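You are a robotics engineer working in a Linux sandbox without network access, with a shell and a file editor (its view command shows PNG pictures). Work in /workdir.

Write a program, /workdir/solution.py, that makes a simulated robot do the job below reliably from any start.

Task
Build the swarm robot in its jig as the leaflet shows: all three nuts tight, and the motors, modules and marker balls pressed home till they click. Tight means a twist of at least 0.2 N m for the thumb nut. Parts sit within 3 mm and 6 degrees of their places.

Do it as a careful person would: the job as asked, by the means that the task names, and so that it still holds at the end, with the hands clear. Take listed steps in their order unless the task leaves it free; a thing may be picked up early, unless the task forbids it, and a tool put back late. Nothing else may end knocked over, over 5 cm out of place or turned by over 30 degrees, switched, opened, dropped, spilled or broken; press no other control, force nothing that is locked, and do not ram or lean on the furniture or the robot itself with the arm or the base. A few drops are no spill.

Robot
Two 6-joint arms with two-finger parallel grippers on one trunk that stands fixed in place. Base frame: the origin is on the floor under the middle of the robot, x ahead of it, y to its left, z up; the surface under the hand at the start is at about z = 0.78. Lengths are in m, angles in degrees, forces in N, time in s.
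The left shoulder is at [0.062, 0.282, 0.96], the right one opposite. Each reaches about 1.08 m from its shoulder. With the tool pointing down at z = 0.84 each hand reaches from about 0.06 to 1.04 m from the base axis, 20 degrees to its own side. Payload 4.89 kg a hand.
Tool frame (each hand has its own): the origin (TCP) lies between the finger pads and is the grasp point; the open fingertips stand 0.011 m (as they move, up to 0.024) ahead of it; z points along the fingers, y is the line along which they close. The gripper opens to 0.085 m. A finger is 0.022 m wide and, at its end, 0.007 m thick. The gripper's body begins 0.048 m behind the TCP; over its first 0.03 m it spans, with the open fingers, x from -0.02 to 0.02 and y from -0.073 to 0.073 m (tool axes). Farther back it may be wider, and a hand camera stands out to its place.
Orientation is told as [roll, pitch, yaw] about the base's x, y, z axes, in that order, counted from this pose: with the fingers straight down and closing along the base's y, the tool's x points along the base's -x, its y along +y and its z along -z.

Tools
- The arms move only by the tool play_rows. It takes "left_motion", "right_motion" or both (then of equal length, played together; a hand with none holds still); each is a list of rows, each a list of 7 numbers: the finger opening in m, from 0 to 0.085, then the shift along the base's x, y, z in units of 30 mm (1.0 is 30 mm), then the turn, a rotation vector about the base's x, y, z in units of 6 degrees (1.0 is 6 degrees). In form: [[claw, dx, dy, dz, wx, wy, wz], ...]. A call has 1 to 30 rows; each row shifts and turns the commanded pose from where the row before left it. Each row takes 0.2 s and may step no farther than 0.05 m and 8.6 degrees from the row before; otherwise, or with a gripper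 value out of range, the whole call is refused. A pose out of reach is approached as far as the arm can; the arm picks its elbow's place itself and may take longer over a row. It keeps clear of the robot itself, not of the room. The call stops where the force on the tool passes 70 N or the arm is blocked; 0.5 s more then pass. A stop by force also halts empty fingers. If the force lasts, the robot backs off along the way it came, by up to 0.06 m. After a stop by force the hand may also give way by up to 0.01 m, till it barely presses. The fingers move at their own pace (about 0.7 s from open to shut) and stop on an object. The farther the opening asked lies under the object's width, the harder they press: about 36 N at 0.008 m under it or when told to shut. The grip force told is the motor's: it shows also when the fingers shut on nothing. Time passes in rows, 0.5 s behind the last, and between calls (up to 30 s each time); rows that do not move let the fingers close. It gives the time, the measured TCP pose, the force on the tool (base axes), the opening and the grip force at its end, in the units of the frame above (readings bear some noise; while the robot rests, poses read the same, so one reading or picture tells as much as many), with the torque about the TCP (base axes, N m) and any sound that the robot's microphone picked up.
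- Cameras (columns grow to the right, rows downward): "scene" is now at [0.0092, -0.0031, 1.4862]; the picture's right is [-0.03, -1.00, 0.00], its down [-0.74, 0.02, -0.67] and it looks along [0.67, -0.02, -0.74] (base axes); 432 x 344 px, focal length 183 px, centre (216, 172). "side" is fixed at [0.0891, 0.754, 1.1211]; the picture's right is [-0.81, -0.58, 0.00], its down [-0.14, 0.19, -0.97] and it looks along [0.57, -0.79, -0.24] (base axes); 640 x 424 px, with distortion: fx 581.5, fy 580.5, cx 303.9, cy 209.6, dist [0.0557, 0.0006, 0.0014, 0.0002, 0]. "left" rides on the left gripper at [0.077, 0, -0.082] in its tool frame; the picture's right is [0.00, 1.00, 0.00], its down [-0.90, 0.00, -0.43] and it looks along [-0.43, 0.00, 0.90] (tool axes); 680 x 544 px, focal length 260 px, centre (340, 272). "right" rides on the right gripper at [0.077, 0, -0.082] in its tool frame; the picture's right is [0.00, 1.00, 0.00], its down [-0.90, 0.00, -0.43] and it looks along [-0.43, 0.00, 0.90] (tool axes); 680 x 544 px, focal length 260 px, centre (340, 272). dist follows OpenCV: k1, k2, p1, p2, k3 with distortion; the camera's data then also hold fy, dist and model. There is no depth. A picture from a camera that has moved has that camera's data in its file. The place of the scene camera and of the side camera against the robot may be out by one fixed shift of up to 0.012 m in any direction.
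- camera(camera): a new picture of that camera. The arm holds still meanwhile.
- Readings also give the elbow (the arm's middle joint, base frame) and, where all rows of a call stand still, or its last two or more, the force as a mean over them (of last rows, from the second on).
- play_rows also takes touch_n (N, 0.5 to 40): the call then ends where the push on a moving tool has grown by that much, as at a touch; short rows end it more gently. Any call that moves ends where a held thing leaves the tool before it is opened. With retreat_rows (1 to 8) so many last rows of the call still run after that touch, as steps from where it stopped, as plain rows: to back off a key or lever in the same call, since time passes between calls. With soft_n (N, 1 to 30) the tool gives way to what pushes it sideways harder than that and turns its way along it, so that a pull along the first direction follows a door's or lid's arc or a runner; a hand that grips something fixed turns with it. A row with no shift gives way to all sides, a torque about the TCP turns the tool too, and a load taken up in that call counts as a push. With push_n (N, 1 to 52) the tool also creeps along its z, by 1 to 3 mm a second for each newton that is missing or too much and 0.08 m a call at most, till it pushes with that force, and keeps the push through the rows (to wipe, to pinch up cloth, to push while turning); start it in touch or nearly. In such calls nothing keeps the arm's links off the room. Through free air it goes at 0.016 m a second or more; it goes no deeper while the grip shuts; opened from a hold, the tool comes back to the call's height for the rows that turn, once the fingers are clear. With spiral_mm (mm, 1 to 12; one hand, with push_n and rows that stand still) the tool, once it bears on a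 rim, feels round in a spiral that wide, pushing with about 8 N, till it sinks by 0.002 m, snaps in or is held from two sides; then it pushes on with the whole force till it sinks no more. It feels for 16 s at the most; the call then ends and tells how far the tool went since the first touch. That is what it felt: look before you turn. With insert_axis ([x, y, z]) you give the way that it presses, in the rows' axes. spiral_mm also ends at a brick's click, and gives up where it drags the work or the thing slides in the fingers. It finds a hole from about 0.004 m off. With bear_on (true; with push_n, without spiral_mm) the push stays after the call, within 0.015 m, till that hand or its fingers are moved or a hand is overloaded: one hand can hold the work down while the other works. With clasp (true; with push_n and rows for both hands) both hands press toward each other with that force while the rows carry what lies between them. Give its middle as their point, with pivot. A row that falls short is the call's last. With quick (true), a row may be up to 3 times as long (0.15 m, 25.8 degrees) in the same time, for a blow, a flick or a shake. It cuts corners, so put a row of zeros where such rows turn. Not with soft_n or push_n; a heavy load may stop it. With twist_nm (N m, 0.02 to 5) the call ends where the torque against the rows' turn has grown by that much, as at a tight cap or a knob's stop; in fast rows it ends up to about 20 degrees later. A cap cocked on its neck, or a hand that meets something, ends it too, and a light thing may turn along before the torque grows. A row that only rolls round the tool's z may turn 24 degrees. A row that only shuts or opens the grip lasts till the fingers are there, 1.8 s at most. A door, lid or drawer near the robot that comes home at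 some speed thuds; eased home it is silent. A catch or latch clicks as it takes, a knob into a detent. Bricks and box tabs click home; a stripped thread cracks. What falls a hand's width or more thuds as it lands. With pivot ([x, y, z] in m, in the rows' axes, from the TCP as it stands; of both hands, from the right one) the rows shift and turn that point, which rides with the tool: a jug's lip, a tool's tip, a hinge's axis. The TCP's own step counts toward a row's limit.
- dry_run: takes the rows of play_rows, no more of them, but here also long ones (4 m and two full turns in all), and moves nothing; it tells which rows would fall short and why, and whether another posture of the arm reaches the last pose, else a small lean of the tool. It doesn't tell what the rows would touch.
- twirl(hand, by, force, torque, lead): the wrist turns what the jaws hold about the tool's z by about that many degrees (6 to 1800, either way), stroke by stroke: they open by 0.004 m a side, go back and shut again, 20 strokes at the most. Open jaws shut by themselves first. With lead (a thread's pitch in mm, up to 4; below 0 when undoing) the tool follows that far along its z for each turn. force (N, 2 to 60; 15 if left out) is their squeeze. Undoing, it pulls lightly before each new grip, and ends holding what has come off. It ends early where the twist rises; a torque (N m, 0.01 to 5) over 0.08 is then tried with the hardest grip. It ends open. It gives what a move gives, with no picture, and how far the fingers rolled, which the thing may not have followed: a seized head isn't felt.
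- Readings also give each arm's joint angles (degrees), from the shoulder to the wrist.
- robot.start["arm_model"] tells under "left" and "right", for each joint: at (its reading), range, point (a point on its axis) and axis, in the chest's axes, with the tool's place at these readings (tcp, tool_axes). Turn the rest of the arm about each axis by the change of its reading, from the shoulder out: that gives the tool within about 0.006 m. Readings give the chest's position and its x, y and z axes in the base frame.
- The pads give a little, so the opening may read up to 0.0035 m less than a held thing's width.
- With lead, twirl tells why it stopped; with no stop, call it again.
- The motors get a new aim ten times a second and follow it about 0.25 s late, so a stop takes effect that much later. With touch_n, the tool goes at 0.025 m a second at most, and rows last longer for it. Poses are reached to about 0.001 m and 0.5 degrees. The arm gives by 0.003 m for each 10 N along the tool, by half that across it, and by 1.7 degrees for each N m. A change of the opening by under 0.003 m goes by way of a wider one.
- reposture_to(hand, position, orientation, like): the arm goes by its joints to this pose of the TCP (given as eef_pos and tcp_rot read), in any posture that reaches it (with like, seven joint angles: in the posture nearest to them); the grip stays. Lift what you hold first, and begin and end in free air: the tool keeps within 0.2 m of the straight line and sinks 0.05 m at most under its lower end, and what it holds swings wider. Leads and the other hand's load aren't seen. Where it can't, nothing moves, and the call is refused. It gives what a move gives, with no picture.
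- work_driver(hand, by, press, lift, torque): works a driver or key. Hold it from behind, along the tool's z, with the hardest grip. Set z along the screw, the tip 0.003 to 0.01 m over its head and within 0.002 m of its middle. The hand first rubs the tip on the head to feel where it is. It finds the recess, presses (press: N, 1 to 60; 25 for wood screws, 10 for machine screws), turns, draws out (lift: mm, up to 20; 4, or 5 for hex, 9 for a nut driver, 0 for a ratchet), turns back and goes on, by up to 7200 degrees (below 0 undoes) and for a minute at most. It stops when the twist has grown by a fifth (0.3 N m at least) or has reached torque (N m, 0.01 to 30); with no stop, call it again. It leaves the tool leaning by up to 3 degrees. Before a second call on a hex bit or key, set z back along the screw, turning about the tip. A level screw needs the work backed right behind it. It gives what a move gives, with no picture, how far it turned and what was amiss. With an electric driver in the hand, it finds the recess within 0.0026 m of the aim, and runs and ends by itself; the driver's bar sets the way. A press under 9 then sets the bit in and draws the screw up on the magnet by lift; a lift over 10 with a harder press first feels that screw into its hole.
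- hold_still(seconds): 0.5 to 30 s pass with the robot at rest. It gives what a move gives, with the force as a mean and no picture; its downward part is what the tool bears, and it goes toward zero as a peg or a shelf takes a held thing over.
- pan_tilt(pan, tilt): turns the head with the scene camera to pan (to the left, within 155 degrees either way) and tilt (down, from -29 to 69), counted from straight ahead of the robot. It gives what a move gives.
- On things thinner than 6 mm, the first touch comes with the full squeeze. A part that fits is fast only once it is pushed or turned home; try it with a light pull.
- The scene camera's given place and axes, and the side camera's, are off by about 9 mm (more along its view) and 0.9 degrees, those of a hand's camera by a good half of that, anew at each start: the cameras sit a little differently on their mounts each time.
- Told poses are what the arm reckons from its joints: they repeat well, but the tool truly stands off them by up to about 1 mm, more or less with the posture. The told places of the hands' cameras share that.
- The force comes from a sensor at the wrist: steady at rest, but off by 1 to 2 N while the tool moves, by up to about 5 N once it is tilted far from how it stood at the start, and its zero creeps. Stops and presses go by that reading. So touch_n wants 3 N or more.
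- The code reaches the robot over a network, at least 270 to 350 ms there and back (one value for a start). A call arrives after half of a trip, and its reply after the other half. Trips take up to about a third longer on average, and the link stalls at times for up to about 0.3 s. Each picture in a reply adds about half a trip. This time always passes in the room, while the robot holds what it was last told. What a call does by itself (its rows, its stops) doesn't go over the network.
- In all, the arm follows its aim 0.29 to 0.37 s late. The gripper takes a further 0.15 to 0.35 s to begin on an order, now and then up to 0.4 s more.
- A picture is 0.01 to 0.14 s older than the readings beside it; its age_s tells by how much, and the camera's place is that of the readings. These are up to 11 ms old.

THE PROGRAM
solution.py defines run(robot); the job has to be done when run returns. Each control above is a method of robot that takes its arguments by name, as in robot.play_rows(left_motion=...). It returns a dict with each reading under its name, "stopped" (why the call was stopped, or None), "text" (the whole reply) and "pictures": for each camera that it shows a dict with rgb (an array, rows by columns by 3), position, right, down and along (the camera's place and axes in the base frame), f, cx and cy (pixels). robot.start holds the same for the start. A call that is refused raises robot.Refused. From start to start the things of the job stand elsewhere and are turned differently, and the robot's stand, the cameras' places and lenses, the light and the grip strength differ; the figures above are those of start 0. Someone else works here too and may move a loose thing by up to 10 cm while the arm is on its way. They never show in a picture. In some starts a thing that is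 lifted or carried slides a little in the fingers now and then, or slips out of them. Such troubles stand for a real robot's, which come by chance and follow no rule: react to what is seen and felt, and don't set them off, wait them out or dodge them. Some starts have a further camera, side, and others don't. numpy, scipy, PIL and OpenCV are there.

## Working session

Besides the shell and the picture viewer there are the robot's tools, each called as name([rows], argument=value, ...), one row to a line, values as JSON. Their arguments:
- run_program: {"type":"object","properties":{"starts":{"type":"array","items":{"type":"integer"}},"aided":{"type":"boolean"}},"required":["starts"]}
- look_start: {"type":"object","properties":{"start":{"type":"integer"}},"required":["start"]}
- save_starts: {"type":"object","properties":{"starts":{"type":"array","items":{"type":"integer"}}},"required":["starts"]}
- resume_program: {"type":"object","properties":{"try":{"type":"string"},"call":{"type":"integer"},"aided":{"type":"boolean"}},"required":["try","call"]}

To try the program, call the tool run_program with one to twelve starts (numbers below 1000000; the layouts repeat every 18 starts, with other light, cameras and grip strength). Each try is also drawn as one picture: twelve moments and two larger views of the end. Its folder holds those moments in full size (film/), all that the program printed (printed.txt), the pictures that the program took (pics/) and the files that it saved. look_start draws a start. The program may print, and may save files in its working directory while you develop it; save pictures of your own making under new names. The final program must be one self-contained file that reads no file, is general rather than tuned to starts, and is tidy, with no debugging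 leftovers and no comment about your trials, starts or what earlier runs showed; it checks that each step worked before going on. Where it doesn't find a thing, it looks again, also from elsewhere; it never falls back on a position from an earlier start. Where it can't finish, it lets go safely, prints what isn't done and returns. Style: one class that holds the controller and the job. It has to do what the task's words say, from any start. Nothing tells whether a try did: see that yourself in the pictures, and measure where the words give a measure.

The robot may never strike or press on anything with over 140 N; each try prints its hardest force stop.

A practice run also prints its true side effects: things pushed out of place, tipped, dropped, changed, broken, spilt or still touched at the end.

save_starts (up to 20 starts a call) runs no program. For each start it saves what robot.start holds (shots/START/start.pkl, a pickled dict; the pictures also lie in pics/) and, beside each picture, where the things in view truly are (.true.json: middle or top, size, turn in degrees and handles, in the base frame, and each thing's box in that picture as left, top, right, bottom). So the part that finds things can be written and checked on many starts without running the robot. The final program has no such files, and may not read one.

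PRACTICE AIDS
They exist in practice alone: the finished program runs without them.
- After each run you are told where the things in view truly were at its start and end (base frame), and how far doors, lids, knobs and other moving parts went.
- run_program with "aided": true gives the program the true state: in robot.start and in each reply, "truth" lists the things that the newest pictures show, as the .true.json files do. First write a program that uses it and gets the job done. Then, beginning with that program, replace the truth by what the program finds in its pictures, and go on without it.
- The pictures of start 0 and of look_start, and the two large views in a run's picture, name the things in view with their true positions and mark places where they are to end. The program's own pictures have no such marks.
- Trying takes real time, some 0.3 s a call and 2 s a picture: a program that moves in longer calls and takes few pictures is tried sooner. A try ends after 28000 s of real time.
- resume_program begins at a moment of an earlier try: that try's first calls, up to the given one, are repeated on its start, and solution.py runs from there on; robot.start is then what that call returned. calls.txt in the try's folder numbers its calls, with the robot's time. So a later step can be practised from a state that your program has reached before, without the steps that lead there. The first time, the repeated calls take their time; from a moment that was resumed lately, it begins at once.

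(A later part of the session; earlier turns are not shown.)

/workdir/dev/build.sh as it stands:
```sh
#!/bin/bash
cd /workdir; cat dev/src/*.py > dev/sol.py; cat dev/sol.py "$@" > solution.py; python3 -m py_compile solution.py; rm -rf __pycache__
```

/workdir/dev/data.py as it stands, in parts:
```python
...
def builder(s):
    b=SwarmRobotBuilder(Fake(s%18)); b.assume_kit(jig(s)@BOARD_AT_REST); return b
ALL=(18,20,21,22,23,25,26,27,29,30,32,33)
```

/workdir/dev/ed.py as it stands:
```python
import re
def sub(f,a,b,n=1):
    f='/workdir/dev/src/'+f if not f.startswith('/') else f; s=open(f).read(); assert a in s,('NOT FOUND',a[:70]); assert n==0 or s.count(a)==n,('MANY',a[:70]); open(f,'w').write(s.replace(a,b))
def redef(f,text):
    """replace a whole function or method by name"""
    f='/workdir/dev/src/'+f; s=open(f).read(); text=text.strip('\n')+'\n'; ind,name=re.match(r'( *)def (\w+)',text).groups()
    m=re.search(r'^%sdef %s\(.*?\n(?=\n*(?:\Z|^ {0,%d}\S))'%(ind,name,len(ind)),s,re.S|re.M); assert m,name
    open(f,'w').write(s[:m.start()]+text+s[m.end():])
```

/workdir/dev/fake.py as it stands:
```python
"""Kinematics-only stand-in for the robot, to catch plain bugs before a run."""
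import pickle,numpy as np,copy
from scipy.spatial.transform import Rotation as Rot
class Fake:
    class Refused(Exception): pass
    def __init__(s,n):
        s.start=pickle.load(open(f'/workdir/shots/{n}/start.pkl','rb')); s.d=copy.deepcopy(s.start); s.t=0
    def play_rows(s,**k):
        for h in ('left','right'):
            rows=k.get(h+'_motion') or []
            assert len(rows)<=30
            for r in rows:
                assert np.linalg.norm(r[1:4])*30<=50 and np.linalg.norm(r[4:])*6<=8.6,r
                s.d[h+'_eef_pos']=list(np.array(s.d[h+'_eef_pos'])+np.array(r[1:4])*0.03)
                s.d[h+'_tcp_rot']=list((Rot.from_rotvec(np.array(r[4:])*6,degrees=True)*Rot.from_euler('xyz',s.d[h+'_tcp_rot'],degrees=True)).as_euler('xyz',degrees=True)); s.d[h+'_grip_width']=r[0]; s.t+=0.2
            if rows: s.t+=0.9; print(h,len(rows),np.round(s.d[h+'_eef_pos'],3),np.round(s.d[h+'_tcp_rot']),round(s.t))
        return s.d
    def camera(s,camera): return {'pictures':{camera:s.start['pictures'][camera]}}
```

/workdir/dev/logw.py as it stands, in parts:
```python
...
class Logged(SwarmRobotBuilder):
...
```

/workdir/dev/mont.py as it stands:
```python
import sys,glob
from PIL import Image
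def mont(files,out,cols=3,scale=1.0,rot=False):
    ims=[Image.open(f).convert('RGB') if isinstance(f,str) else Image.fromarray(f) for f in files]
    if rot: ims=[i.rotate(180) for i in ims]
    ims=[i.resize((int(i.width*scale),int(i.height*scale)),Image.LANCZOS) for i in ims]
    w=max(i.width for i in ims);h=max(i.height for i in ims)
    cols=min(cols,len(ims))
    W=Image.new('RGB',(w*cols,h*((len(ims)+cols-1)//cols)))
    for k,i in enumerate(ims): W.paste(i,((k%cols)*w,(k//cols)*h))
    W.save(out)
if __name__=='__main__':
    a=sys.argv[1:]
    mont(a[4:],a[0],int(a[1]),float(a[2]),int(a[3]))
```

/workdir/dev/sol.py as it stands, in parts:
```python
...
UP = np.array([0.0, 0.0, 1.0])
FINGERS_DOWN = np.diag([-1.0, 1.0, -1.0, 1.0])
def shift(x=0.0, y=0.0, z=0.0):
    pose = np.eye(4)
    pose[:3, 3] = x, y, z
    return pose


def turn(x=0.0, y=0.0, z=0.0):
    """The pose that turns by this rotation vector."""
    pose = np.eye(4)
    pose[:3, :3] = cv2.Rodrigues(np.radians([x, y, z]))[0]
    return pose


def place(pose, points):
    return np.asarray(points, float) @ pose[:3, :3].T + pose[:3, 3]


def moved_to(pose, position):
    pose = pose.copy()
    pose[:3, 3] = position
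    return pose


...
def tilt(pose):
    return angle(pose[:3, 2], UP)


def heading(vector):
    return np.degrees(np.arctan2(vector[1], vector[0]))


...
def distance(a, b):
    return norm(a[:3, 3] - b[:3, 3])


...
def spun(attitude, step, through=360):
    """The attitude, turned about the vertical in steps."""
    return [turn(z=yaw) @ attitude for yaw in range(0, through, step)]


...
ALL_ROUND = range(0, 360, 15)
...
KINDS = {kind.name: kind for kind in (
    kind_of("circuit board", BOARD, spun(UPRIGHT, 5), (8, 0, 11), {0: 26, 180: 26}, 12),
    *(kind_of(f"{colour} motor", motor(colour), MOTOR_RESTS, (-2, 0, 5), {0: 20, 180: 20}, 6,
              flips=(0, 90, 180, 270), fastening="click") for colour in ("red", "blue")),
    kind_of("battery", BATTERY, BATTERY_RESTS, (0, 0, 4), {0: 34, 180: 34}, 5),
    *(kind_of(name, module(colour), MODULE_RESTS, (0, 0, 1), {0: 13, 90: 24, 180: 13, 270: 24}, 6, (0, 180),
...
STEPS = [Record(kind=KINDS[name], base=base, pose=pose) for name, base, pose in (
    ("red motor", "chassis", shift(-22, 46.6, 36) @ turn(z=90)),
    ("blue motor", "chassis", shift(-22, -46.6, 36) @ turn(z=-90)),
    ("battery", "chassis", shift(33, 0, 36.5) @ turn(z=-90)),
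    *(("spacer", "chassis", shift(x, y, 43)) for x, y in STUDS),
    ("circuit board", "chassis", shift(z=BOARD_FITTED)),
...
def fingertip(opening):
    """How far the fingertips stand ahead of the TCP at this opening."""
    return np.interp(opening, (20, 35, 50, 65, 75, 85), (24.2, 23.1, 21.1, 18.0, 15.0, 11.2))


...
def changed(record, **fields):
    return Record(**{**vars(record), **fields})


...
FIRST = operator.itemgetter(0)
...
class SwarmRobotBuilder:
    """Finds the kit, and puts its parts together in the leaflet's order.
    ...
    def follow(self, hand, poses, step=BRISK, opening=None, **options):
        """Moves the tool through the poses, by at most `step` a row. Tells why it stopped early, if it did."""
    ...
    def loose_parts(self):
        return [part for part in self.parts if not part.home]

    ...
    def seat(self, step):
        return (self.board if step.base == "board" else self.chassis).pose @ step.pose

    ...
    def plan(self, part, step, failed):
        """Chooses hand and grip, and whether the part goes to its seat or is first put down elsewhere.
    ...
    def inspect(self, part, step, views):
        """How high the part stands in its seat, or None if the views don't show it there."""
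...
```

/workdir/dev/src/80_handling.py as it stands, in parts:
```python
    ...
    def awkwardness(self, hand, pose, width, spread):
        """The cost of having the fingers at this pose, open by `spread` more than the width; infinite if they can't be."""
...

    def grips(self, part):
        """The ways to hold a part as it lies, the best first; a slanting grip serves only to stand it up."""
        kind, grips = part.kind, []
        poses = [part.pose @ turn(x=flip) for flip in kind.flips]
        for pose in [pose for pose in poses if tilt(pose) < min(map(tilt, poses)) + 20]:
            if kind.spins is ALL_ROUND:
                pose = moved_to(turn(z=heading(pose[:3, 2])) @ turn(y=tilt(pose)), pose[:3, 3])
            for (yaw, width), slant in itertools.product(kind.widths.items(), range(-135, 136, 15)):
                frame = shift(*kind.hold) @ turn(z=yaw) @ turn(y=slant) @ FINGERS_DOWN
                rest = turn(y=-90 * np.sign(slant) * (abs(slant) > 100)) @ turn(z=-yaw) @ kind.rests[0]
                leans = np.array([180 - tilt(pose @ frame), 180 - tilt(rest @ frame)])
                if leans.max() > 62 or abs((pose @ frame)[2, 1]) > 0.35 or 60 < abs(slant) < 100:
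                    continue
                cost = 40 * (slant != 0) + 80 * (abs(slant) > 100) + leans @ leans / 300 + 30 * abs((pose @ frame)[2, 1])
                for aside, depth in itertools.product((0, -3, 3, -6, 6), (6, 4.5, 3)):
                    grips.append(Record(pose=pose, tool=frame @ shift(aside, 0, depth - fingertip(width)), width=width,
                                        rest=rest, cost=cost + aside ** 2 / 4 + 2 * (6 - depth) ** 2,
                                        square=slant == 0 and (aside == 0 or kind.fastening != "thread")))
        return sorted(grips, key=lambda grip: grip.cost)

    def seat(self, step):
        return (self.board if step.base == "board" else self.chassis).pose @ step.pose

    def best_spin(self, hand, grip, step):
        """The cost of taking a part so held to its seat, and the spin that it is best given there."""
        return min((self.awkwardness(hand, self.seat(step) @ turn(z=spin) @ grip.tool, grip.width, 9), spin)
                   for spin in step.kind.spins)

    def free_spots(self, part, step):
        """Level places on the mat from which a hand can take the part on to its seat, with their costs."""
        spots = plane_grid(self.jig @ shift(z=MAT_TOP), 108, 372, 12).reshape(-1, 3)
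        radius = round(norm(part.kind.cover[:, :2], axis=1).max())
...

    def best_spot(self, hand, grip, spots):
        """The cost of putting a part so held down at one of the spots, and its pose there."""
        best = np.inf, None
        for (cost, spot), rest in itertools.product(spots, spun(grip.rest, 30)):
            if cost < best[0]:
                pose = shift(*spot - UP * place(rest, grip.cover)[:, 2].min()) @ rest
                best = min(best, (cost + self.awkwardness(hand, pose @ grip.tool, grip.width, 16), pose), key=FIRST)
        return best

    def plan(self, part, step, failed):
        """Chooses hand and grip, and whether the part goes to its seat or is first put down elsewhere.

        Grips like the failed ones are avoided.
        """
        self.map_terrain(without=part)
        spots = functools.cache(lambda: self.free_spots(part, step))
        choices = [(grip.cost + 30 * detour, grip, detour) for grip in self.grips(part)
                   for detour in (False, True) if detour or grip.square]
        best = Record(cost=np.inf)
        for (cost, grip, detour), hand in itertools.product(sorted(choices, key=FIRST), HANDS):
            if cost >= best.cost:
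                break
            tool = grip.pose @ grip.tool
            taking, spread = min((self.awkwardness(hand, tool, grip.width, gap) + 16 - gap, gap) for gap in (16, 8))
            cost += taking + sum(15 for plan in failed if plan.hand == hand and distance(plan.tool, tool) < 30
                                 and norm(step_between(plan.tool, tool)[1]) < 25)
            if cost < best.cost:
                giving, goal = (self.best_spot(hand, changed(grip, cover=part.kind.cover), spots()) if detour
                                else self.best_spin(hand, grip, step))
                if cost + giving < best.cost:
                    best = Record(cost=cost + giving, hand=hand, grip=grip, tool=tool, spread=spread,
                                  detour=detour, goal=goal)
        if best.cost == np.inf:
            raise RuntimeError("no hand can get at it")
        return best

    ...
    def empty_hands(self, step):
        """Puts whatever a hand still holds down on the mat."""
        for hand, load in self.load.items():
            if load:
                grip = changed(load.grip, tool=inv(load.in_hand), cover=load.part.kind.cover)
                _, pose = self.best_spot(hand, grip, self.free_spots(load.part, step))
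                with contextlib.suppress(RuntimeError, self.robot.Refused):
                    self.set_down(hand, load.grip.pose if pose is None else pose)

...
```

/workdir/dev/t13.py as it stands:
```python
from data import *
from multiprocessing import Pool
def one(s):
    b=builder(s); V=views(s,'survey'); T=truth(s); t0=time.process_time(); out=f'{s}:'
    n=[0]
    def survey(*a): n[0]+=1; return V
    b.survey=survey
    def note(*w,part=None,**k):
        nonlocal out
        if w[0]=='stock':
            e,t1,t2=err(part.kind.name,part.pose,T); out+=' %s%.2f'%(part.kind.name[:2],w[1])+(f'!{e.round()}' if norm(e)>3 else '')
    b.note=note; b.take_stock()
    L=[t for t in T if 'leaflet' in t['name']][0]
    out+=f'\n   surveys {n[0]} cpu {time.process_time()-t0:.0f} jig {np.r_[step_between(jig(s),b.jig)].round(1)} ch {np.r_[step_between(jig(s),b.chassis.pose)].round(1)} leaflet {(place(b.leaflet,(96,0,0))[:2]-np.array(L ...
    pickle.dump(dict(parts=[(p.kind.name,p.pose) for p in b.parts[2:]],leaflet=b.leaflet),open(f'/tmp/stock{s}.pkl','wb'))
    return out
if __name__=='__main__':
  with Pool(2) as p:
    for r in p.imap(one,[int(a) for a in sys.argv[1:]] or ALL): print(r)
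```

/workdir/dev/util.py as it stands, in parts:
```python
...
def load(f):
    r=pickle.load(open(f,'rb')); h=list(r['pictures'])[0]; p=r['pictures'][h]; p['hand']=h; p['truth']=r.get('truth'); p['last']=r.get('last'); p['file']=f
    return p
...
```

```bash
cd /workdir/dev && export OMP_NUM_THREADS=1 OPENBLAS_NUM_THREADS=1 && python3 - <<'E'
from ed import *
sub('/workdir/dev/t13.py',"L=[t for t in T if 'leaflet' in t['name']][0]","L=([t for v in V for t in v.truth if 'leaf' in t['name']]+[dict(centre=[0,0],yaw=999)])[0]")
E
time python3 t13.py
```

```text
18: re0.52 bl0.62 ba0.75 ra0.43 se0.68 th0.63 th0.60 th0.59 ma0.62 ma0.58 ma0.55 sp0.60 sp0.59 sp0.58
   surveys 1 cpu 22 jig [-0.6  0.1 -0.  -0.   0.   0. ] ch [-0.2 -0.9 -0.  -0.   0.  -0.1] leaflet [ 2. -1.] yaw -4/-94.0
20: re0.56 bl0.57 ba0.79 ra0.52 se0.32![ 90. 468.   2.] th0.51 th0.34![-25. 262.   4.] th0.33![-24. 196.   4.] ma0.52 ma0.34![-152.  240.  -14.] ma0.31![-143.  512.  -11.] sp0.57 sp0.52 sp0.33![  4. -15.   0.]
   surveys 1 cpu 34 jig [-0.5 -0.3 -0.  -0.   0.   0.2] ch [-0.5  0.2 -1.5  0.   0.  -0.1] leaflet [966.  68.] yaw -1/999
21: re0.47 bl0.60 ba0.54 ra0.59 se0.50 th0.55 th0.54 th0.52 ma0.63 ma0.54 ma0.51 sp0.56 sp0.56 sp0.48
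   surveys 1 cpu 28 jig [-0.5  0.1 -0.   0.   0.   0.1] ch [-0.5 -0.2 -0.1  0.   0.  -0.1] leaflet [3. 0.] yaw -5/-95.0
22: re0.52 bl0.59 ba0.68 ra0.54 se0.61 th0.67 th0.57 th0.49 ma0.70 ma0.60 ma0.55 sp0.59 sp0.55 sp0.55
   surveys 1 cpu 21 jig [-0.8  0.4 -0.  -0.   0.   0.2] ch [-0.9 -0.2 -0.3  0.   0.  -0. ] leaflet [966.   0.] yaw 1/999
23: re0.60 bl0.63 ba0.59 ra0.49 se0.71 th0.67 th0.65 th0.59 ma0.71 ma0.60 ma0.54 sp0.67 sp0.57 sp0.51
   surveys 1 cpu 19 jig [ 0.8  0.  -0.   0.   0.   0.1] ch [0.4 1.2 0.8 0.  0.  0.1] leaflet [4. 0.] yaw -1/-91.0
25: re0.60 bl0.64 ba0.76 ra0.51 se0.66 th0.66 th0.61 th0.60 ma0.76 ma0.68 ma0.56 sp0.59 sp0.58 sp0.51
   surveys 1 cpu 20 jig [-0.6  0.3 -0.   0.   0.   0.1] ch [-0.8 -0.5 -0.9 -0.   0.  -0. ] leaflet [1. 0.] yaw 1/-89.0
26: re0.57 bl0.47 ba0.78 ra0.47 se0.62 th0.62 th0.61 th0.60 ma0.60 ma0.58 ma0.55 sp0.71 sp0.64 sp0.61
   surveys 1 cpu 31 jig [-0.4 -0.3 -0.  -0.   0.   0.2] ch [ 0.2 -0.4 -0.8 -0.   0.   0. ] leaflet [965. 124.] yaw -4/999
27: re0.61 bl0.58 ba0.74 ra0.50 se0.65 th0.62 th0.57 th0.53 ma0.62 ma0.60 ma0.60 sp0.62 sp0.54 sp0.48
   surveys 1 cpu 15 jig [ 0.4 -0.4 -0.   0.   0.   0.1] ch [ 0.9  0.7 -0.3  0.  -0.   0.1] leaflet [4. 1.] yaw 4/-86.0
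29: re0.55 bl0.55 ba0.74 ra0.58 se0.69 th0.65 th0.62 th0.58 ma0.69 ma0.66 ma0.64 sp0.76 sp0.68 sp0.66
   surveys 1 cpu 19 jig [-0.5 -0.2 -0.   0.   0.   0.1] ch [ 0.4  0.2 -0.8  0.   0.  -0.1] leaflet [ 4. -0.] yaw 10/-80.0
30: re0.60 bl0.57 ba0.56![ 0.  1. -3.] ra0.57 se0.65 th0.62 th0.58 ma0.75 ma0.70 ma0.55 sp0.62 sp0.59 sp0.56 th0.37![-4. -6.  7.]
   surveys 2 cpu 39 jig [ 0.1 -0.2 -0.  -0.   0.   0.1] ch [ 0.6  0.2 -0.2 -0.   0.  -0. ] leaflet [929. -34.] yaw 3/999
32: re0.53 bl0.52 ba0.71 ra0.52 se0.58 th0.63 th0.61 th0.61 ma0.65 ma0.63 ma0.54 sp0.73 sp0.69 sp0.64
   surveys 1 cpu 19 jig [-0.9 -0.  -0.   0.   0.   0.2] ch [-0.5 -0.1 -1.  -0.   0.  -0.1] leaflet [ 2. -1.] yaw 3/-87.0
33: re0.59 bl0.50 ba0.54 ra0.52 se0.62 th0.61 th0.56 th0.48 ma0.69 ma0.63 ma0.55 sp0.65 sp0.58 sp0.56
   surveys 1 cpu 24 jig [ 0.2 -0.1 -0.   0.   0.   0. ] ch [ 0.5  0.4 -0.8 -0.  -0.   0.1] leaflet [3. 1.] yaw 10/-81.0
real	2m36.174s
user	4m50.734s
sys	0m3.863s
```

```bash
cd /workdir/dev && export OMP_NUM_THREADS=1 OPENBLAS_NUM_THREADS=1 && cat > t14.py <<'E'
from data import *
from multiprocessing import Pool
def one(s):
    b=builder(s); d=pickle.load(open(f'/tmp/stock{s}.pkl','rb')); b.leaflet=d['leaflet']; b.parts+=[Record(kind=KINDS[n],pose=p,home=False,fast=False) for n,p in d['parts']]; out=f'{s}:'
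    for step in STEPS:
        part=min([p for p in b.loose_parts() if p.kind is step.kind],key=lambda p:distance(p.pose,b.seat(step))); out+=' |'+step.kind.name[:3]
        for i in range(4):
            t0=time.process_time()
            try: p=b.plan(part,step,[])
            except RuntimeError as e: out+=f' FAIL{place(inv(b.jig),part.pose[:3,3]).round()}t{tilt(part.pose):.0f}({time.process_time()-t0:.0f}s)'; break
            dt=time.process_time()-t0; out+=f' {p.hand[0]}{p.cost:.0f}'+'D'*p.detour+(f'({dt:.0f}s)' if dt>1.5 else '')
            if not p.detour: break
            part.pose=p.goal
        part.pose=b.seat(step); part.home=True
    return out
if __name__=='__main__':
  with Pool(2) as p:
    for r in p.imap(one,[int(a) for a in sys.argv[1:]] or [s for s in ALL if s!=20]): print(r)
E
mkdir -p stock; cp /tmp/stock*.pkl stock/; time python3 t14.py
```

```text
18: |red l6 |blu r6 |bat l4 |spa l12(2s) |spa l124D l13(3s) |spa l11(2s) |cir r2 |thu l2 |thu r2 |thu l2 |rad r3 |sen r3 |mar r4 |mar r2 |mar r96D r1
21: |red l3 |blu r9 |bat l9 |spa r10(4s) |spa r10(3s) |spa l10(2s) |cir r2 |thu r3 |thu l3 |thu l2 |rad l6 |sen r2 |mar r2 |mar r1 |mar r1
22: |red l7 |blu r4 |bat l9 |spa r13(2s) |spa l12(4s) |spa l10(2s) |cir r2 |thu l4 |thu r4 |thu l2 |rad l102D l4 |sen r2 |mar r4 |mar r2 |mar r1
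23: |red l4 |blu r7 |bat l4 |spa l12(2s) |spa l15(2s) |spa l10(3s) |cir r4 |thu l25 |thu l7 |thu l2 |rad l3 |sen r4 |mar l3 |mar r99D l3 |mar r2
25: |red r6 |blu r3 |bat l6 |spa l12(2s) |spa l10(2s) |spa l10(2s) |cir r2 |thu l3 |thu l2 |thu l2 |rad l6 |sen r2 |mar r3 |mar r108D r2 |mar r1
26: |red l4 |blu r5 |bat l3 |spa l10(2s) |spa l10(2s) |spa l10(2s) |cir l3 |thu l4 |thu l3 |thu l2 |rad l3 |sen r3 |mar r90D(3s) l3 |mar r101D l2 |mar r2
27: |red l5 |blu r4 |bat l3 |spa l14(3s) |spa l11(4s) |spa l10(2s) |cir r2 |thu l3 |thu r33 |thu l80D l2 |rad l6 |sen r2 |mar r2 |mar r2 |mar r1
29: |red l5 |blu r4 |bat l4 |spa l10(3s) |spa l10(4s) |spa l191D l126D l10(4s) |cir r1 |thu r8 |thu l2 |thu l101D(2s) l1 |rad r2 |sen r2 |mar r2 |mar r6 |mar r5
30: |red l5 |blu r5 |bat l12 |spa r11(3s) |spa l11(3s) |spa l10(2s) |cir r2 |thu l3 |thu l2 |thu l117D(2s) l2 |rad l12 |sen r3 |mar r2 |mar r1 |mar r1
32: |red l5 |blu l6 |bat l3 |spa l10(4s) |spa l11(2s) |spa l127D l10(3s) |cir r3 |thu l7 |thu l3 |thu l2 |rad l2 |sen r192D r185D r185D r185D |mar l2 |mar r3 |mar r2
33: |red l4 |blu r5 |bat l23 |spa l17 |spa l11(2s) |spa l10(2s) |cir l3 |thu l13 |thu l22 |thu l2 |rad l3 |sen r188D r186D r185D r185D |mar r10(2s) |mar r3 |mar r2
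real	1m7.875s
user	2m13.352s
sys	0m0.432s
```

```bash
cd /workdir/dev && export OMP_NUM_THREADS=1 OPENBLAS_NUM_THREADS=1 && python3 - <<'E'
from ed import *
f='80_handling.py'
redef(f,'''
    def grips(self, part):
        """The ways to hold a part as it lies, the best first.

        A square grip takes it to its seat, a slanting one stands it up, and one from the side only
        lays it down where a slanting one can follow.
        """
        kind, grips = part.kind, []
        poses = [part.pose @ turn(x=flip) for flip in kind.flips]
        for pose in [pose for pose in poses if tilt(pose) < min(map(tilt, poses)) + 20]:
            if kind.spins is ALL_ROUND:
                pose = moved_to(turn(z=heading(pose[:3, 2])) @ turn(y=tilt(pose)), pose[:3, 3])
            for (yaw, width), slant in itertools.product(kind.widths.items(), range(-135, 136, 15)):
                def tool(slant, aside=0, depth=6):
                    return (shift(*kind.hold) @ turn(z=yaw) @ turn(y=slant) @ FINGERS_DOWN
                            @ shift(aside, 0, depth - fingertip(width)))

                side = np.sign(slant) * (abs(slant) > 60)
                rest = turn(y=-90 * side) @ turn(z=-yaw) @ kind.rests[0]
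                leans = np.array([180 - tilt(pose @ tool(slant)), 180 - tilt(rest @ tool(slant))])
                askew = abs((pose @ tool(slant))[2, 1])
                if leans.max() > 62 or askew > 0.35:
                    continue
                cost = 40 * (slant != 0) + 100 * abs(side) + leans @ leans / 300 + 30 * askew
                grips += [Record(pose=pose, tool=tool(slant, aside, depth), width=width, rest=rest, cover=kind.cover,
                                 sequel=tool(30 * side, 0, 4.5) if side else None,
                                 square=slant == 0 and (aside == 0 or kind.fastening != "thread"),
                                 cost=cost + aside ** 2 / 4 + 2 * (6 - depth) ** 2)
                          for aside, depth in itertools.product((0, -3, 3, -6, 6), (6, 4.5, 3))]
        return sorted(grips, key=lambda grip: grip.cost)
''')
redef(f,'''
    def best_spot(self, hand, grip, spots):
        """The cost of putting a part so held down at one of the spots, and its pose there."""
        best = np.inf, None
        for (cost, spot), rest in itertools.product(spots, spun(grip.rest, 30)):
            pose = shift(*spot - UP * place(rest, grip.cover)[:, 2].min()) @ rest
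            if cost < best[0]:
                cost += self.awkwardness(hand, pose @ grip.tool, grip.width, 16)
            if cost < best[0] and grip.sequel is not None:
                cost += min(self.awkwardness(hand, shift(z=6) @ pose @ grip.sequel @ turn(z=roll), grip.width, 16)
                            for roll in (0, 180))
            best = min(best, (cost, pose), key=FIRST)
        return best
''')
sub(f,"self.best_spot(hand, changed(grip, cover=part.kind.cover), spots()) if detour\n                                else self.best_spin(hand, grip, step))","self.best_spot(hand, grip, spots()) if detour else self.best_spin(hand, grip, step))")
sub(f,"giving, goal = (self.best_spot(hand, grip, spots()) if detour else self.best_spin(hand, grip, step))","giving, goal = self.best_spot(hand, grip, spots()) if detour else self.best_spin(hand, grip, step)")
sub(f,"changed(load.grip, tool=inv(load.in_hand), cover=load.part.kind.cover)","changed(load.grip, tool=inv(load.in_hand))")
sub('/workdir/dev/t14.py',"+'D'*p.detour","+f'D[lean{180-tilt(p.tool):.0f}>{180-tilt(p.goal@p.grip.tool) if p.detour else 0:.0f} g{p.grip.cost:.0f} hold{place(inv(p.grip.tool),part.kind.hold).round(1)}]'*p.detour")
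sub('/workdir/dev/t14.py',"/tmp/stock","stock/stock")
E
./build.sh; time python3 t14.py 18 22 23 27 29 30 32 33 | sed 's/|[a-z]* [lr][0-9]*\(([0-9]s)\)\? //g'
```

```text
18: |spa l124D[lean30>60 g82 hold[ 6.   0.  21.2]] l13(4s) |mar r96D[lean34>30 g53 hold[-3.   0.  19.7]](2s) r1
22: |rad l102D[lean30>60 g57 hold[ 3.  -0.  18.2]] l4 |mar r1
23: |mar r99D[lean35>45 g58 hold[ 3.   0.  19.7]] l3 |mar r2
27: |thu l80D[lean14>0 g28 hold[-6.   0.  20.8]] l2 |mar r1
29: |spa FAIL[-142.  415.    6.]t90(8s) |thu l101D[lean4>15 g52 hold[-6.   0.  17.8]](2s) l1 |mar r5
30: |thu l117D[lean23>60 g74 hold[-3.  -0.  20.8]](2s) l2 |mar r1
32: |spa l127D[lean30>60 g82 hold[ 6.   0.  21.2]] l10(2s) |sen FAIL[  13. -430.    7.]t90(4s) |mar r2
33: |sen FAIL[-160. -239.    6.]t90(5s) |mar r2
real	1m2.485s
user	2m3.081s
sys	0m0.331s
```

```bash
cd /workdir/dev && export OMP_NUM_THREADS=1 OPENBLAS_NUM_THREADS=1 && python3 - <<'E'
from ed import *
f='80_handling.py'
sub(f,"""                cost += min(self.awkwardness(hand, shift(z=6) @ pose @ grip.sequel @ turn(z=roll), grip.width, 16)
                            for roll in (0, 180))
""","""                cost += self.awkwardness(hand, pose @ grip.sequel, grip.width, 16)
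""")
sub(f,"""                grips += [Record(""","""                sequel = tool(60 * side, 0, -3) @ turn(z=90 + 90 * side) if side else None
                grips += [Record(""")
sub(f,"""                                 sequel=tool(30 * side, 0, 4.5) if side else None,
                                 square=slant == 0 and (aside == 0 or kind.fastening != "thread"),
                                 cost=cost + aside ** 2 / 4 + 2 * (6 - depth) ** 2)
                          for aside, depth in itertools.product((0, -3, 3, -6, 6), (6, 4.5, 3))]""","""                                 square=slant == 0 and (aside == 0 or kind.fastening != "thread"), sequel=sequel,
                                 cost=cost + aside ** 2 / 4 + 2 * (6 - depth) ** 2)
                          for aside, depth in itertools.product((0, -3, 3, -6, 6), (6, 4.5, 3, 1.5))]""")
sub('/workdir/dev/t14.py',"            if not p.detour: break","            if p.grip.sequel is not None: out+='seq%.1f'%(p.goal@p.grip.sequel)[2,0]\n            if not p.detour: break")
E
./build.sh; time python3 t14.py 29 32 33 30 | sed 's/|[a-z]* [lr][0-9]*\(([0-9]s)\)\? //g'
```

```text
29: |spa l149D[lean45>45 g103 hold[-6.   0.  22.7]] l10(4s) |thu l101D[lean4>15 g52 hold[-6.   0.  17.8]](2s) l1 |mar r5
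32: |spa l127D[lean30>60 g82 hold[ 6.   0.  21.2]] l10(4s) |sen r151D[lean30>60 g105 hold[ 6.   0.  22.4]] r3 |mar r2
33: |sen r144D[lean30>60 g104 hold[ 6.   0.  22.4]] l3 |mar r2
30: |thu l117D[lean23>60 g74 hold[-3.  -0.  20.8]](3s) l2 |mar r1
real	0m42.705s
user	1m13.115s
sys	0m0.246s
```

```bash
cd /workdir/dev && cat > notwirl.py <<'E'

def _t(s,hand,nut): nut.fast=True
def _i(s,part,step,views):
    h=SwarmRobotBuilder.inspect(s,part,step,views)
    return h if h is None or step.kind.fastening!='thread' else h-6
Logged.tighten=_t; Logged.inspect=_i
E
./build.sh dev/logw.py dev/notwirl.py
```

```text
(no output)
```

run_program(starts=[0,14,20], aided=true)

```text
start 0: the program ran to its end; ended at 507 s after 239 calls; force stops 0; side effects: none; picture: runs/010_start0/film.png
truly, at the start (base frame, m): battery pack middle [0.685, 0.324, 0.8], turned -166.0 degrees; spacer middle [0.833, 0.124, 0.787], turned -90.0 degrees; spacer middle [0.788, 0.052, 0.807], turned -62.0 degrees; spacer middle [0.802, 0.261, 0.807], turned -138.0 degrees; circuit board middle [0.68, -0.205, 0.82], turned -90.0 degrees; gear motor middle [0.541, 0.307, 0.801], turned -165.0 degrees; gear motor middle [0.565, -0.392, 0.806], turned 110.0 degrees; thumb nut middle [0.526, 0.108, 0.787], turned -78.0 degrees; thumb nut middle [0.52, -0.046, 0.787], turned -125.0 degrees; thumb nut middle [0.646, 0.418, 0.787], turned 120.0 degrees; radio module middle [0.54, 0.178, 0.794], turned 73.0 degrees; sensor module middle [0.779, -0.438, 0.794], turned -168.0 degrees; marker ball middle [0.642, -0.357, 0.802], turned 110.0 degrees; marker ball middle [0.666, -0.434, 0.789], turned 175.0 degrees; marker ball middle [0.789, -0.095, 0.802], turned 114.0 degrees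; robot chassis middle [0.68, -0.02, 0.823], turned -90.0 degrees
truly, at the end (base frame, m): battery pack middle [0.686, 0.322, 0.8], turned -166.0 degrees; spacer middle [0.833, 0.124, 0.787], turned -90.0 degrees; spacer middle [0.789, 0.05, 0.807], turned -62.0 degrees; spacer middle [0.803, 0.259, 0.807], turned -138.0 degrees; circuit board middle [0.681, -0.207, 0.82], turned -90.0 degrees; gear motor middle [0.659, 0.025, 0.816], turned -90.0 degrees; gear motor middle [0.659, -0.069, 0.816], turned -90.0 degrees; thumb nut middle [0.526, 0.108, 0.787], turned -78.0 degrees; thumb nut middle [0.52, -0.046, 0.787], turned -125.0 degrees; thumb nut middle [0.646, 0.418, 0.787], turned 120.0 degrees; radio module middle [0.54, 0.178, 0.794], turned 73.0 degrees; sensor module middle [0.779, -0.438, 0.794], turned -168.0 degrees; marker ball middle [0.643, -0.359, 0.802], turned 110.0 degrees; marker ball middle [0.666, -0.436, 0.789], turned 175.0 degrees; marker ball middle [0.79, -0.097, 0.802], turned 114.0 degrees
Stopping: the blue motor could not be fitted.
Not done: blue motor, battery, spacer, spacer, spacer, circuit board, thumb nut, thumb nut, thumb nut, radio module, sensor module, marker ball, marker ball, marker ball.

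start 14: the program ran to its end; ended at 2622 s after 1225 calls; force stops 0; side effects: none; picture: runs/010_start14/film.png
truly, at the start (base frame, m): battery pack middle [0.675, 0.417, 0.8], turned -7.0 degrees; spacer middle [0.544, 0.5, 0.787], turned -162.0 degrees; spacer middle [0.712, 0.468, 0.807], turned -140.0 degrees; spacer middle [0.524, 0.159, 0.798], turned -47.0 degrees; circuit board middle [0.68, -0.105, 0.82], turned -90.0 degrees; gear motor middle [0.544, 0.408, 0.801], turned 173.0 degrees; gear motor middle [0.549, -0.233, 0.801], turned -31.0 degrees; thumb nut middle [0.775, 0.35, 0.796], turned -94.0 degrees; thumb nut middle [0.659, 0.226, 0.796], turned 113.0 degrees; thumb nut middle [0.555, 0.323, 0.796], turned 178.0 degrees; radio module middle [0.645, 0.469, 0.803], turned -176.0 degrees; sensor module middle [0.694, -0.347, 0.786], turned -167.0 degrees; marker ball middle [0.809, -0.153, 0.802], turned -82.0 degrees; marker ball middle [0.659, -0.234, 0.802], turned 94.0 degrees; marker ball middle [0.525, 0.019, 0.793], turned 53.0 degrees; robot chassis middle [0.68, 0.08, 0.823], turned -90.0 degrees
truly, at the end (base frame, m): battery pack middle [0.711, 0.08, 0.817], turned -89.0 degrees; spacer middle [0.544, 0.5, 0.787], turned -162.0 degrees; spacer middle [0.711, 0.468, 0.807], turned -140.0 degrees; spacer middle [0.741, 0.13, 0.823], turned 2.0 degrees; circuit board middle [0.679, -0.105, 0.82], turned -90.0 degrees; gear motor middle [0.656, 0.127, 0.816], turned -90.0 degrees; gear motor middle [0.657, 0.033, 0.816], turned -90.0 degrees; thumb nut middle [0.774, 0.35, 0.796], turned -94.0 degrees; thumb nut middle [0.658, 0.226, 0.796], turned 113.0 degrees; thumb nut middle [0.554, 0.323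, 0.796], turned 178.0 degrees; radio module middle [0.644, 0.469, 0.803], turned -176.0 degrees; sensor module middle [0.694, -0.347, 0.786], turned -167.0 degrees; marker ball middle [0.808, -0.153, 0.802], turned -82.0 degrees; marker ball middle [0.658, -0.234, 0.802], turned 93.0 degrees; marker ball middle [0.525, 0.019, 0.793], turned 53.0 degrees; letter w middle [1.259, -0.334, 0.852], turned -101.0 degrees
Trying the red motor again: it was not found.
Trying the red motor again: it was not found.
Trying the spacer again: it was not found.
Trying the spacer again: it was not found.
Trying the spacer again: it was not found.
Trying the spacer again: the right arm was stopped (stopped in row 3 (right hand): the arm was blocked (hand on something outside); the commanded pose is now the measured one).
Trying the spacer again: the right arm was stopped (stopped in row 4 (right hand): the arm was blocked (hand on something outside); the commanded pose is now the measured one).
Trying the spacer again: the right arm was stopped (stopped in row 4 (right hand): the arm was blocked; the commanded pose is now the measured one).
Trying the spacer again: the right arm was stopped (stopped in row 4 (right hand): the arm was blocked (hand on something outside); the commanded pose is now the measured one).
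Trying the spacer again: the right arm was stopped (stopped in row 4 (right hand): the arm was blocked; the commanded pose is now the measured one).
Trying the spacer again: the right arm was stopped (stopped in row 4 (right hand): the arm was blocked; the commanded pose is now the measured one).
Trying the spacer again: the right arm was stopped (stopped in row 4 (right hand): the arm was blocked (hand on something outside); the commanded pose is now the measured one).
Trying the spacer again: the right arm was stopped (stopped in row 4 (right hand): the arm was blocked (hand on something outside); the commanded pose is now the measured one).
Trying the spacer again: the right arm was stopped (stopped in row 4 (right hand): the arm was blocked; the commanded pose is now the measured one).
Stopping: the spacer could not be fitted.
Not done: spacer, spacer, circuit board, thumb nut, thumb nut, thumb nut, radio module, sensor module, marker ball, marker ball, marker ball.

start 20: the program ran to its end; ended at 8200 s after 2505 calls; force stops 0; side effects: none; picture: runs/010_start20/film.png
truly, at the start (base frame, m): battery pack middle [0.689, 0.449, 0.8], turned -170.0 degrees; spacer middle [0.79, 0.217, 0.807], turned 177.0 degrees; spacer middle [0.525, -0.01, 0.787], turned 90.0 degrees; spacer middle [0.778, 0.26, 0.807], turned 13.0 degrees; circuit board middle [0.68, -0.105, 0.82], turned -90.0 degrees; gear motor middle [0.736, 0.354, 0.805], turned -159.0 degrees; gear motor middle [0.789, -0.316, 0.801], turned -83.0 degrees; thumb nut middle [0.541, 0.071, 0.791], turned 96.0 degrees; thumb nut middle [0.528, 0.262, 0.787], turned 146.0 degrees; thumb nut middle [0.802, 0.118, 0.796], turned -152.0 degrees; radio module middle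 [0.762, 0.219, 0.803], turned 87.0 degrees; sensor module middle [0.716, -0.35, 0.792], turned 10.0 degrees; marker ball middle [0.67, -0.25, 0.802], turned -151.0 degrees; marker ball middle [0.599, -0.353, 0.793], turned -1.0 degrees; marker ball middle [0.723, -0.251, 0.802], turned 56.0 degrees; robot chassis middle [0.68, 0.08, 0.823], turned -90.0 degrees
truly, at the end (base frame, m): battery pack middle [0.713, 0.079, 0.817], turned -90.0 degrees; spacer middle [0.743, 0.129, 0.823], turned -160.0 degrees; spacer middle [0.743, 0.03, 0.823], turned -48.0 degrees; spacer middle [0.619, 0.079, 0.823], turned -21.0 degrees; circuit board middle [0.68, -0.105, 0.82], turned -90.0 degrees; gear motor middle [0.659, 0.126, 0.816], turned -89.0 degrees; gear motor middle [0.659, 0.032, 0.816], turned -90.0 degrees; thumb nut middle [0.541, 0.071, 0.791], turned 96.0 degrees; thumb nut middle [0.528, 0.262, 0.787], turned 146.0 degrees; thumb nut middle [0.802, 0.118, 0.796], turned -152.0 degrees; radio module middle [0.762, 0.219, 0.803], turned 87.0 degrees; sensor module middle [0.716, -0.35, 0.792], turned 10.0 degrees; marker ball middle [0.67, -0.25, 0.802], turned -151.0 degrees; marker ball middle [0.599, -0.353, 0.793], turned -1.0 degrees; marker ball middle [0.723, -0.251, 0.802], turned 56.0 degrees
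Trying the circuit board again: it was not found.
Trying the circuit board again: it was not found.
Trying the circuit board again: it was not found.
Trying the circuit board again: it was not found.
Trying the circuit board again: it was not found.
Trying the circuit board again: it was not found.
Trying the circuit board again: it was not found.
Trying the circuit board again: it was not found.
Trying the circuit board again: it was not found.
Trying the circuit board again: it was not found.
Trying the circuit board again: the left arm was stopped (out of reach).
Trying the circuit board again: it was not found.
Stopping: the circuit board could not be fitted.
Not done: circuit board, thumb nut, thumb nut, thumb nut, radio module, sensor module, marker ball, marker ball, marker ball.
```

```bash
cd /workdir/runs; head -c 5000 010_start0/log.txt; tail -n1 010*/log.txt; du -sh 010*; df -h . | tail -1
```

```text
4 green 0.54
16 mount left [3 3 3 3 3] (2.7 -4.2 1.2 -0.6 0.1 -0.4) 0.08
29 mount right [3 3 3 3 3] (3.5 1.8 6.5 0.2 0.0 0.3) 0.08
54 refit (-0.1 0.1 -0.7 0.1) err (-0.0 -0.1 -0.4) tilt 0/0
54 stock 0.54 red motor at (-137.9 327.4 19.0) err (-0.2 -0.7 -1.5) tilt 21/21
54 stock 0.58 blue motor at (-115.7 -371.2 24.2) err (-0.2 0.1 -1.3) tilt 13/94
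54 stock 0.80 battery at (6.7 344.2 17.9) err (-0.2 -0.6 -1.7) tilt 0/0
54 stock 0.56 radio module at (-138.9 199.4 15.3) err (-0.3 0.1 -1.4) tilt 0/0
54 stock 0.68 sensor module at (98.2 -417.9 16.5) err (0.1 -0.3 -0.2) tilt 0/0
54 stock 0.72 thumb nut at (-153.2 129.7 7.7) err (-0.3 0.4 -0.4) tilt 0/0
54 stock 0.61 thumb nut at (-159.5 -24.5 8.0) err (-0.1 0.1 -0.2) tilt 0/0
54 stock 0.58 thumb nut at (-31.9 438.8 7.3) err (-0.2 -0.0 -0.8) tilt 0/0
54 stock 0.58 marker ball at (109.4 -74.7 25.5) err (-0.0 -0.1 0.3) tilt 0/0
54 stock 0.51 marker ball at (-15.3 -416.2 9.1) err (-0.3 0.3 -0.4) tilt 75/80
54 stock 0.33 marker ball at (145.9 145.2 12.4) err (39.1 219.4 -9.9) tilt 80/0
54 stock 0.60 spacer at (123.4 281.1 25.7) err (-0.3 -0.2 -1.0) tilt 0/0
54 stock 0.55 spacer at (108.8 72.3 26.0) err (-0.1 -0.0 -0.7) tilt 0/0
54 stock 0.32 spacer at (176.8 78.0 7.4) err (22.9 -66.2 0.8) tilt 90/90
54 STEP red motor t=102 cpu=22
60 locate 0.47 red motor at (-137.8 327.7 19.1) err (-0.1 -0.5 -1.4) tilt 22/21
60 plan left cost 6.66 3.26 lean 22 roll 14 spread 16 0
62 last look 0.39 (0.2 -0.0 0.0) err (0.1 -0.5 -1.4) tilt 22/21
65 gripped 20.00 (0.1 0.5 -0.1)
69 in hand 0.23 (-0.0 -0.1 -0.0 -0.0 -0.0 -0.0) err (0.1 -0.6 -1.4) tilt 0/1
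69 refit (-0.3 -0.1 -0.9 -0.0) err (-0.3 -0.2 -1.3) tilt 0/0
70 lined up (-0.1 -0.6 0.0 -0.0 0.3 0.3)
71 height 0.02 snap
71 height 0.02 snap
80 refit (0.2 -0.4 0.3 0.1) err (-0.1 -0.6 -1.0) tilt 0/0
80 inspect [0.54 0.29] (-0.3 0.0 -0.2) 0.15 err (-0.5 -0.5 -1.2) tilt 0/0
80 STEP blue motor t=171 cpu=26
87 locate 0.62 blue motor at (-115.5 -371.2 24.8) err (-0.0 0.2 -0.8) tilt 12/94
87 plan right cost 5.27 2.68 lean 12 roll -52 spread 16 0
89 last look 0.57 (-0.0 0.0 -0.0) err (-0.1 0.2 -0.8) tilt 12/94
92 gripped 20.00 (0.8 0.4 0.1)
96 in hand 0.41 (0.0 -0.1 0.1 0.0 -0.0 -0.0) err (0.7 -0.2 -0.7) tilt 0/90
96 refit (0.3 0.6 0.2 -0.1) err (0.2 -0.1 -0.8) tilt 0/0
97 lined up (-0.3 0.2 0.2 0.1 -0.2 0.2)
98 height 0.36 
99 height 0.06 
100 height 0.37 
109 refit (-0.0 -2.2 0.3 0.1) err (0.2 -0.3 -0.5) tilt 0/0
109 inspect [0.55 0.22] (-0.7 -0.5 0.3) 0.42 err (0.6 -0.1 -0.2) tilt 0/90
123 refit (-0.4 0.1 -0.7 0.0) err (-0.2 -0.2 -1.1) tilt 0/0
123 inspect [0.51 0.25] (-0.6 -0.8 -0.3) 0.18 err (0.3 -0.2 -1.4) tilt 0/90
135 refit (-0.0 -0.1 0.1 -0.0) err (-0.2 -0.2 -1.0) tilt 0/0
135 inspect [0.49 0.25] (-0.6 -0.5 -0.2) 0.44 err (0.3 0.0 -1.2) tilt 0/90
147 refit (-0.1 0.0 0.1 0.1) err (-0.3 -0.2 -0.9) tilt 0/0
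147 inspect [0.49 0.25] (-0.6 -0.4 -0.1) 0.15 err (-0.8 0.1 -0.9) tilt 0/90
159 refit (1.3 -0.0 -0.1 0.0) err (0.0 -0.3 -1.0) tilt 0/0
159 inspect [0.50 0.25] (-0.4 -0.2 -0.1) 0.15 err (-0.2 -0.7 -1.0) tilt 0/90
171 refit (-0.1 -0.0 -0.0 -0.1) err (-0.0 -0.3 -1.0) tilt 0/0
171 inspect [0.50 0.25] (-0.7 -0.4 -0.1) 0.34 err (0.3 0.1 -1.1) tilt 0/90
183 refit (-0.7 0.1 -0.0 -0.1) err (0.2 -0.1 -1.0) tilt 0/0
183 inspect [0.50 0.25] (-0.7 -0.6 -0.1) 0.23 err (-0.5 -0.9 -1.2) tilt 0/90
195 refit (1.0 -0.4 0.0 0.2) err (0.2 -0.6 -1.0) tilt 0/0
195 inspect [0.50 0.26] (-0.7 -0.5 -0.1) 0.36 err (-0.4 -0.3 -1.1) tilt 0/90
207 refit (0.1 0.1 0.0 0.0) err (-0.7 -0.5 -0.9) tilt 0/0
207 inspect [0.50 0.26] (-0.3 -0.5 -0.1) 0.13 err (0.2 -0.3 -1.0) tilt 0/90
219 refit (-0.2 -0.0 -0.0 -0.1) err (0.2 0.5 -0.9) tilt 0/0
219 inspect [0.49 0.25] (-0.8 -0.2 -0.0) 0.33 err (-0.6 0.1 -1.0) tilt 0/90
231 refit (0.4 -0.2 0.1 0.1) err (-0.5 0.2 -0.8) tilt 0/0
231 inspect [0.51 0.26] (-0.3 -0.5 -0.1) 0.37 err (-0.6 -0.5 -0.9) tilt 0/90
239 END t=507 real=379 cpu=34 mem=174
==> 010_start0/log.txt <==
239 END t=507 real=379 cpu=34 mem=174

==> 010_start14/log.txt <==
1225 END t=2621 real=2064 cpu=487 mem=187

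==> 010_start20/log.txt <==
2505 END t=8200 real=13853 cpu=9813 mem=189
74M	010_start0
513M	010_start14
1.4G	010_start20
/dev/vda        252G  5.4G   76G   7% /
```

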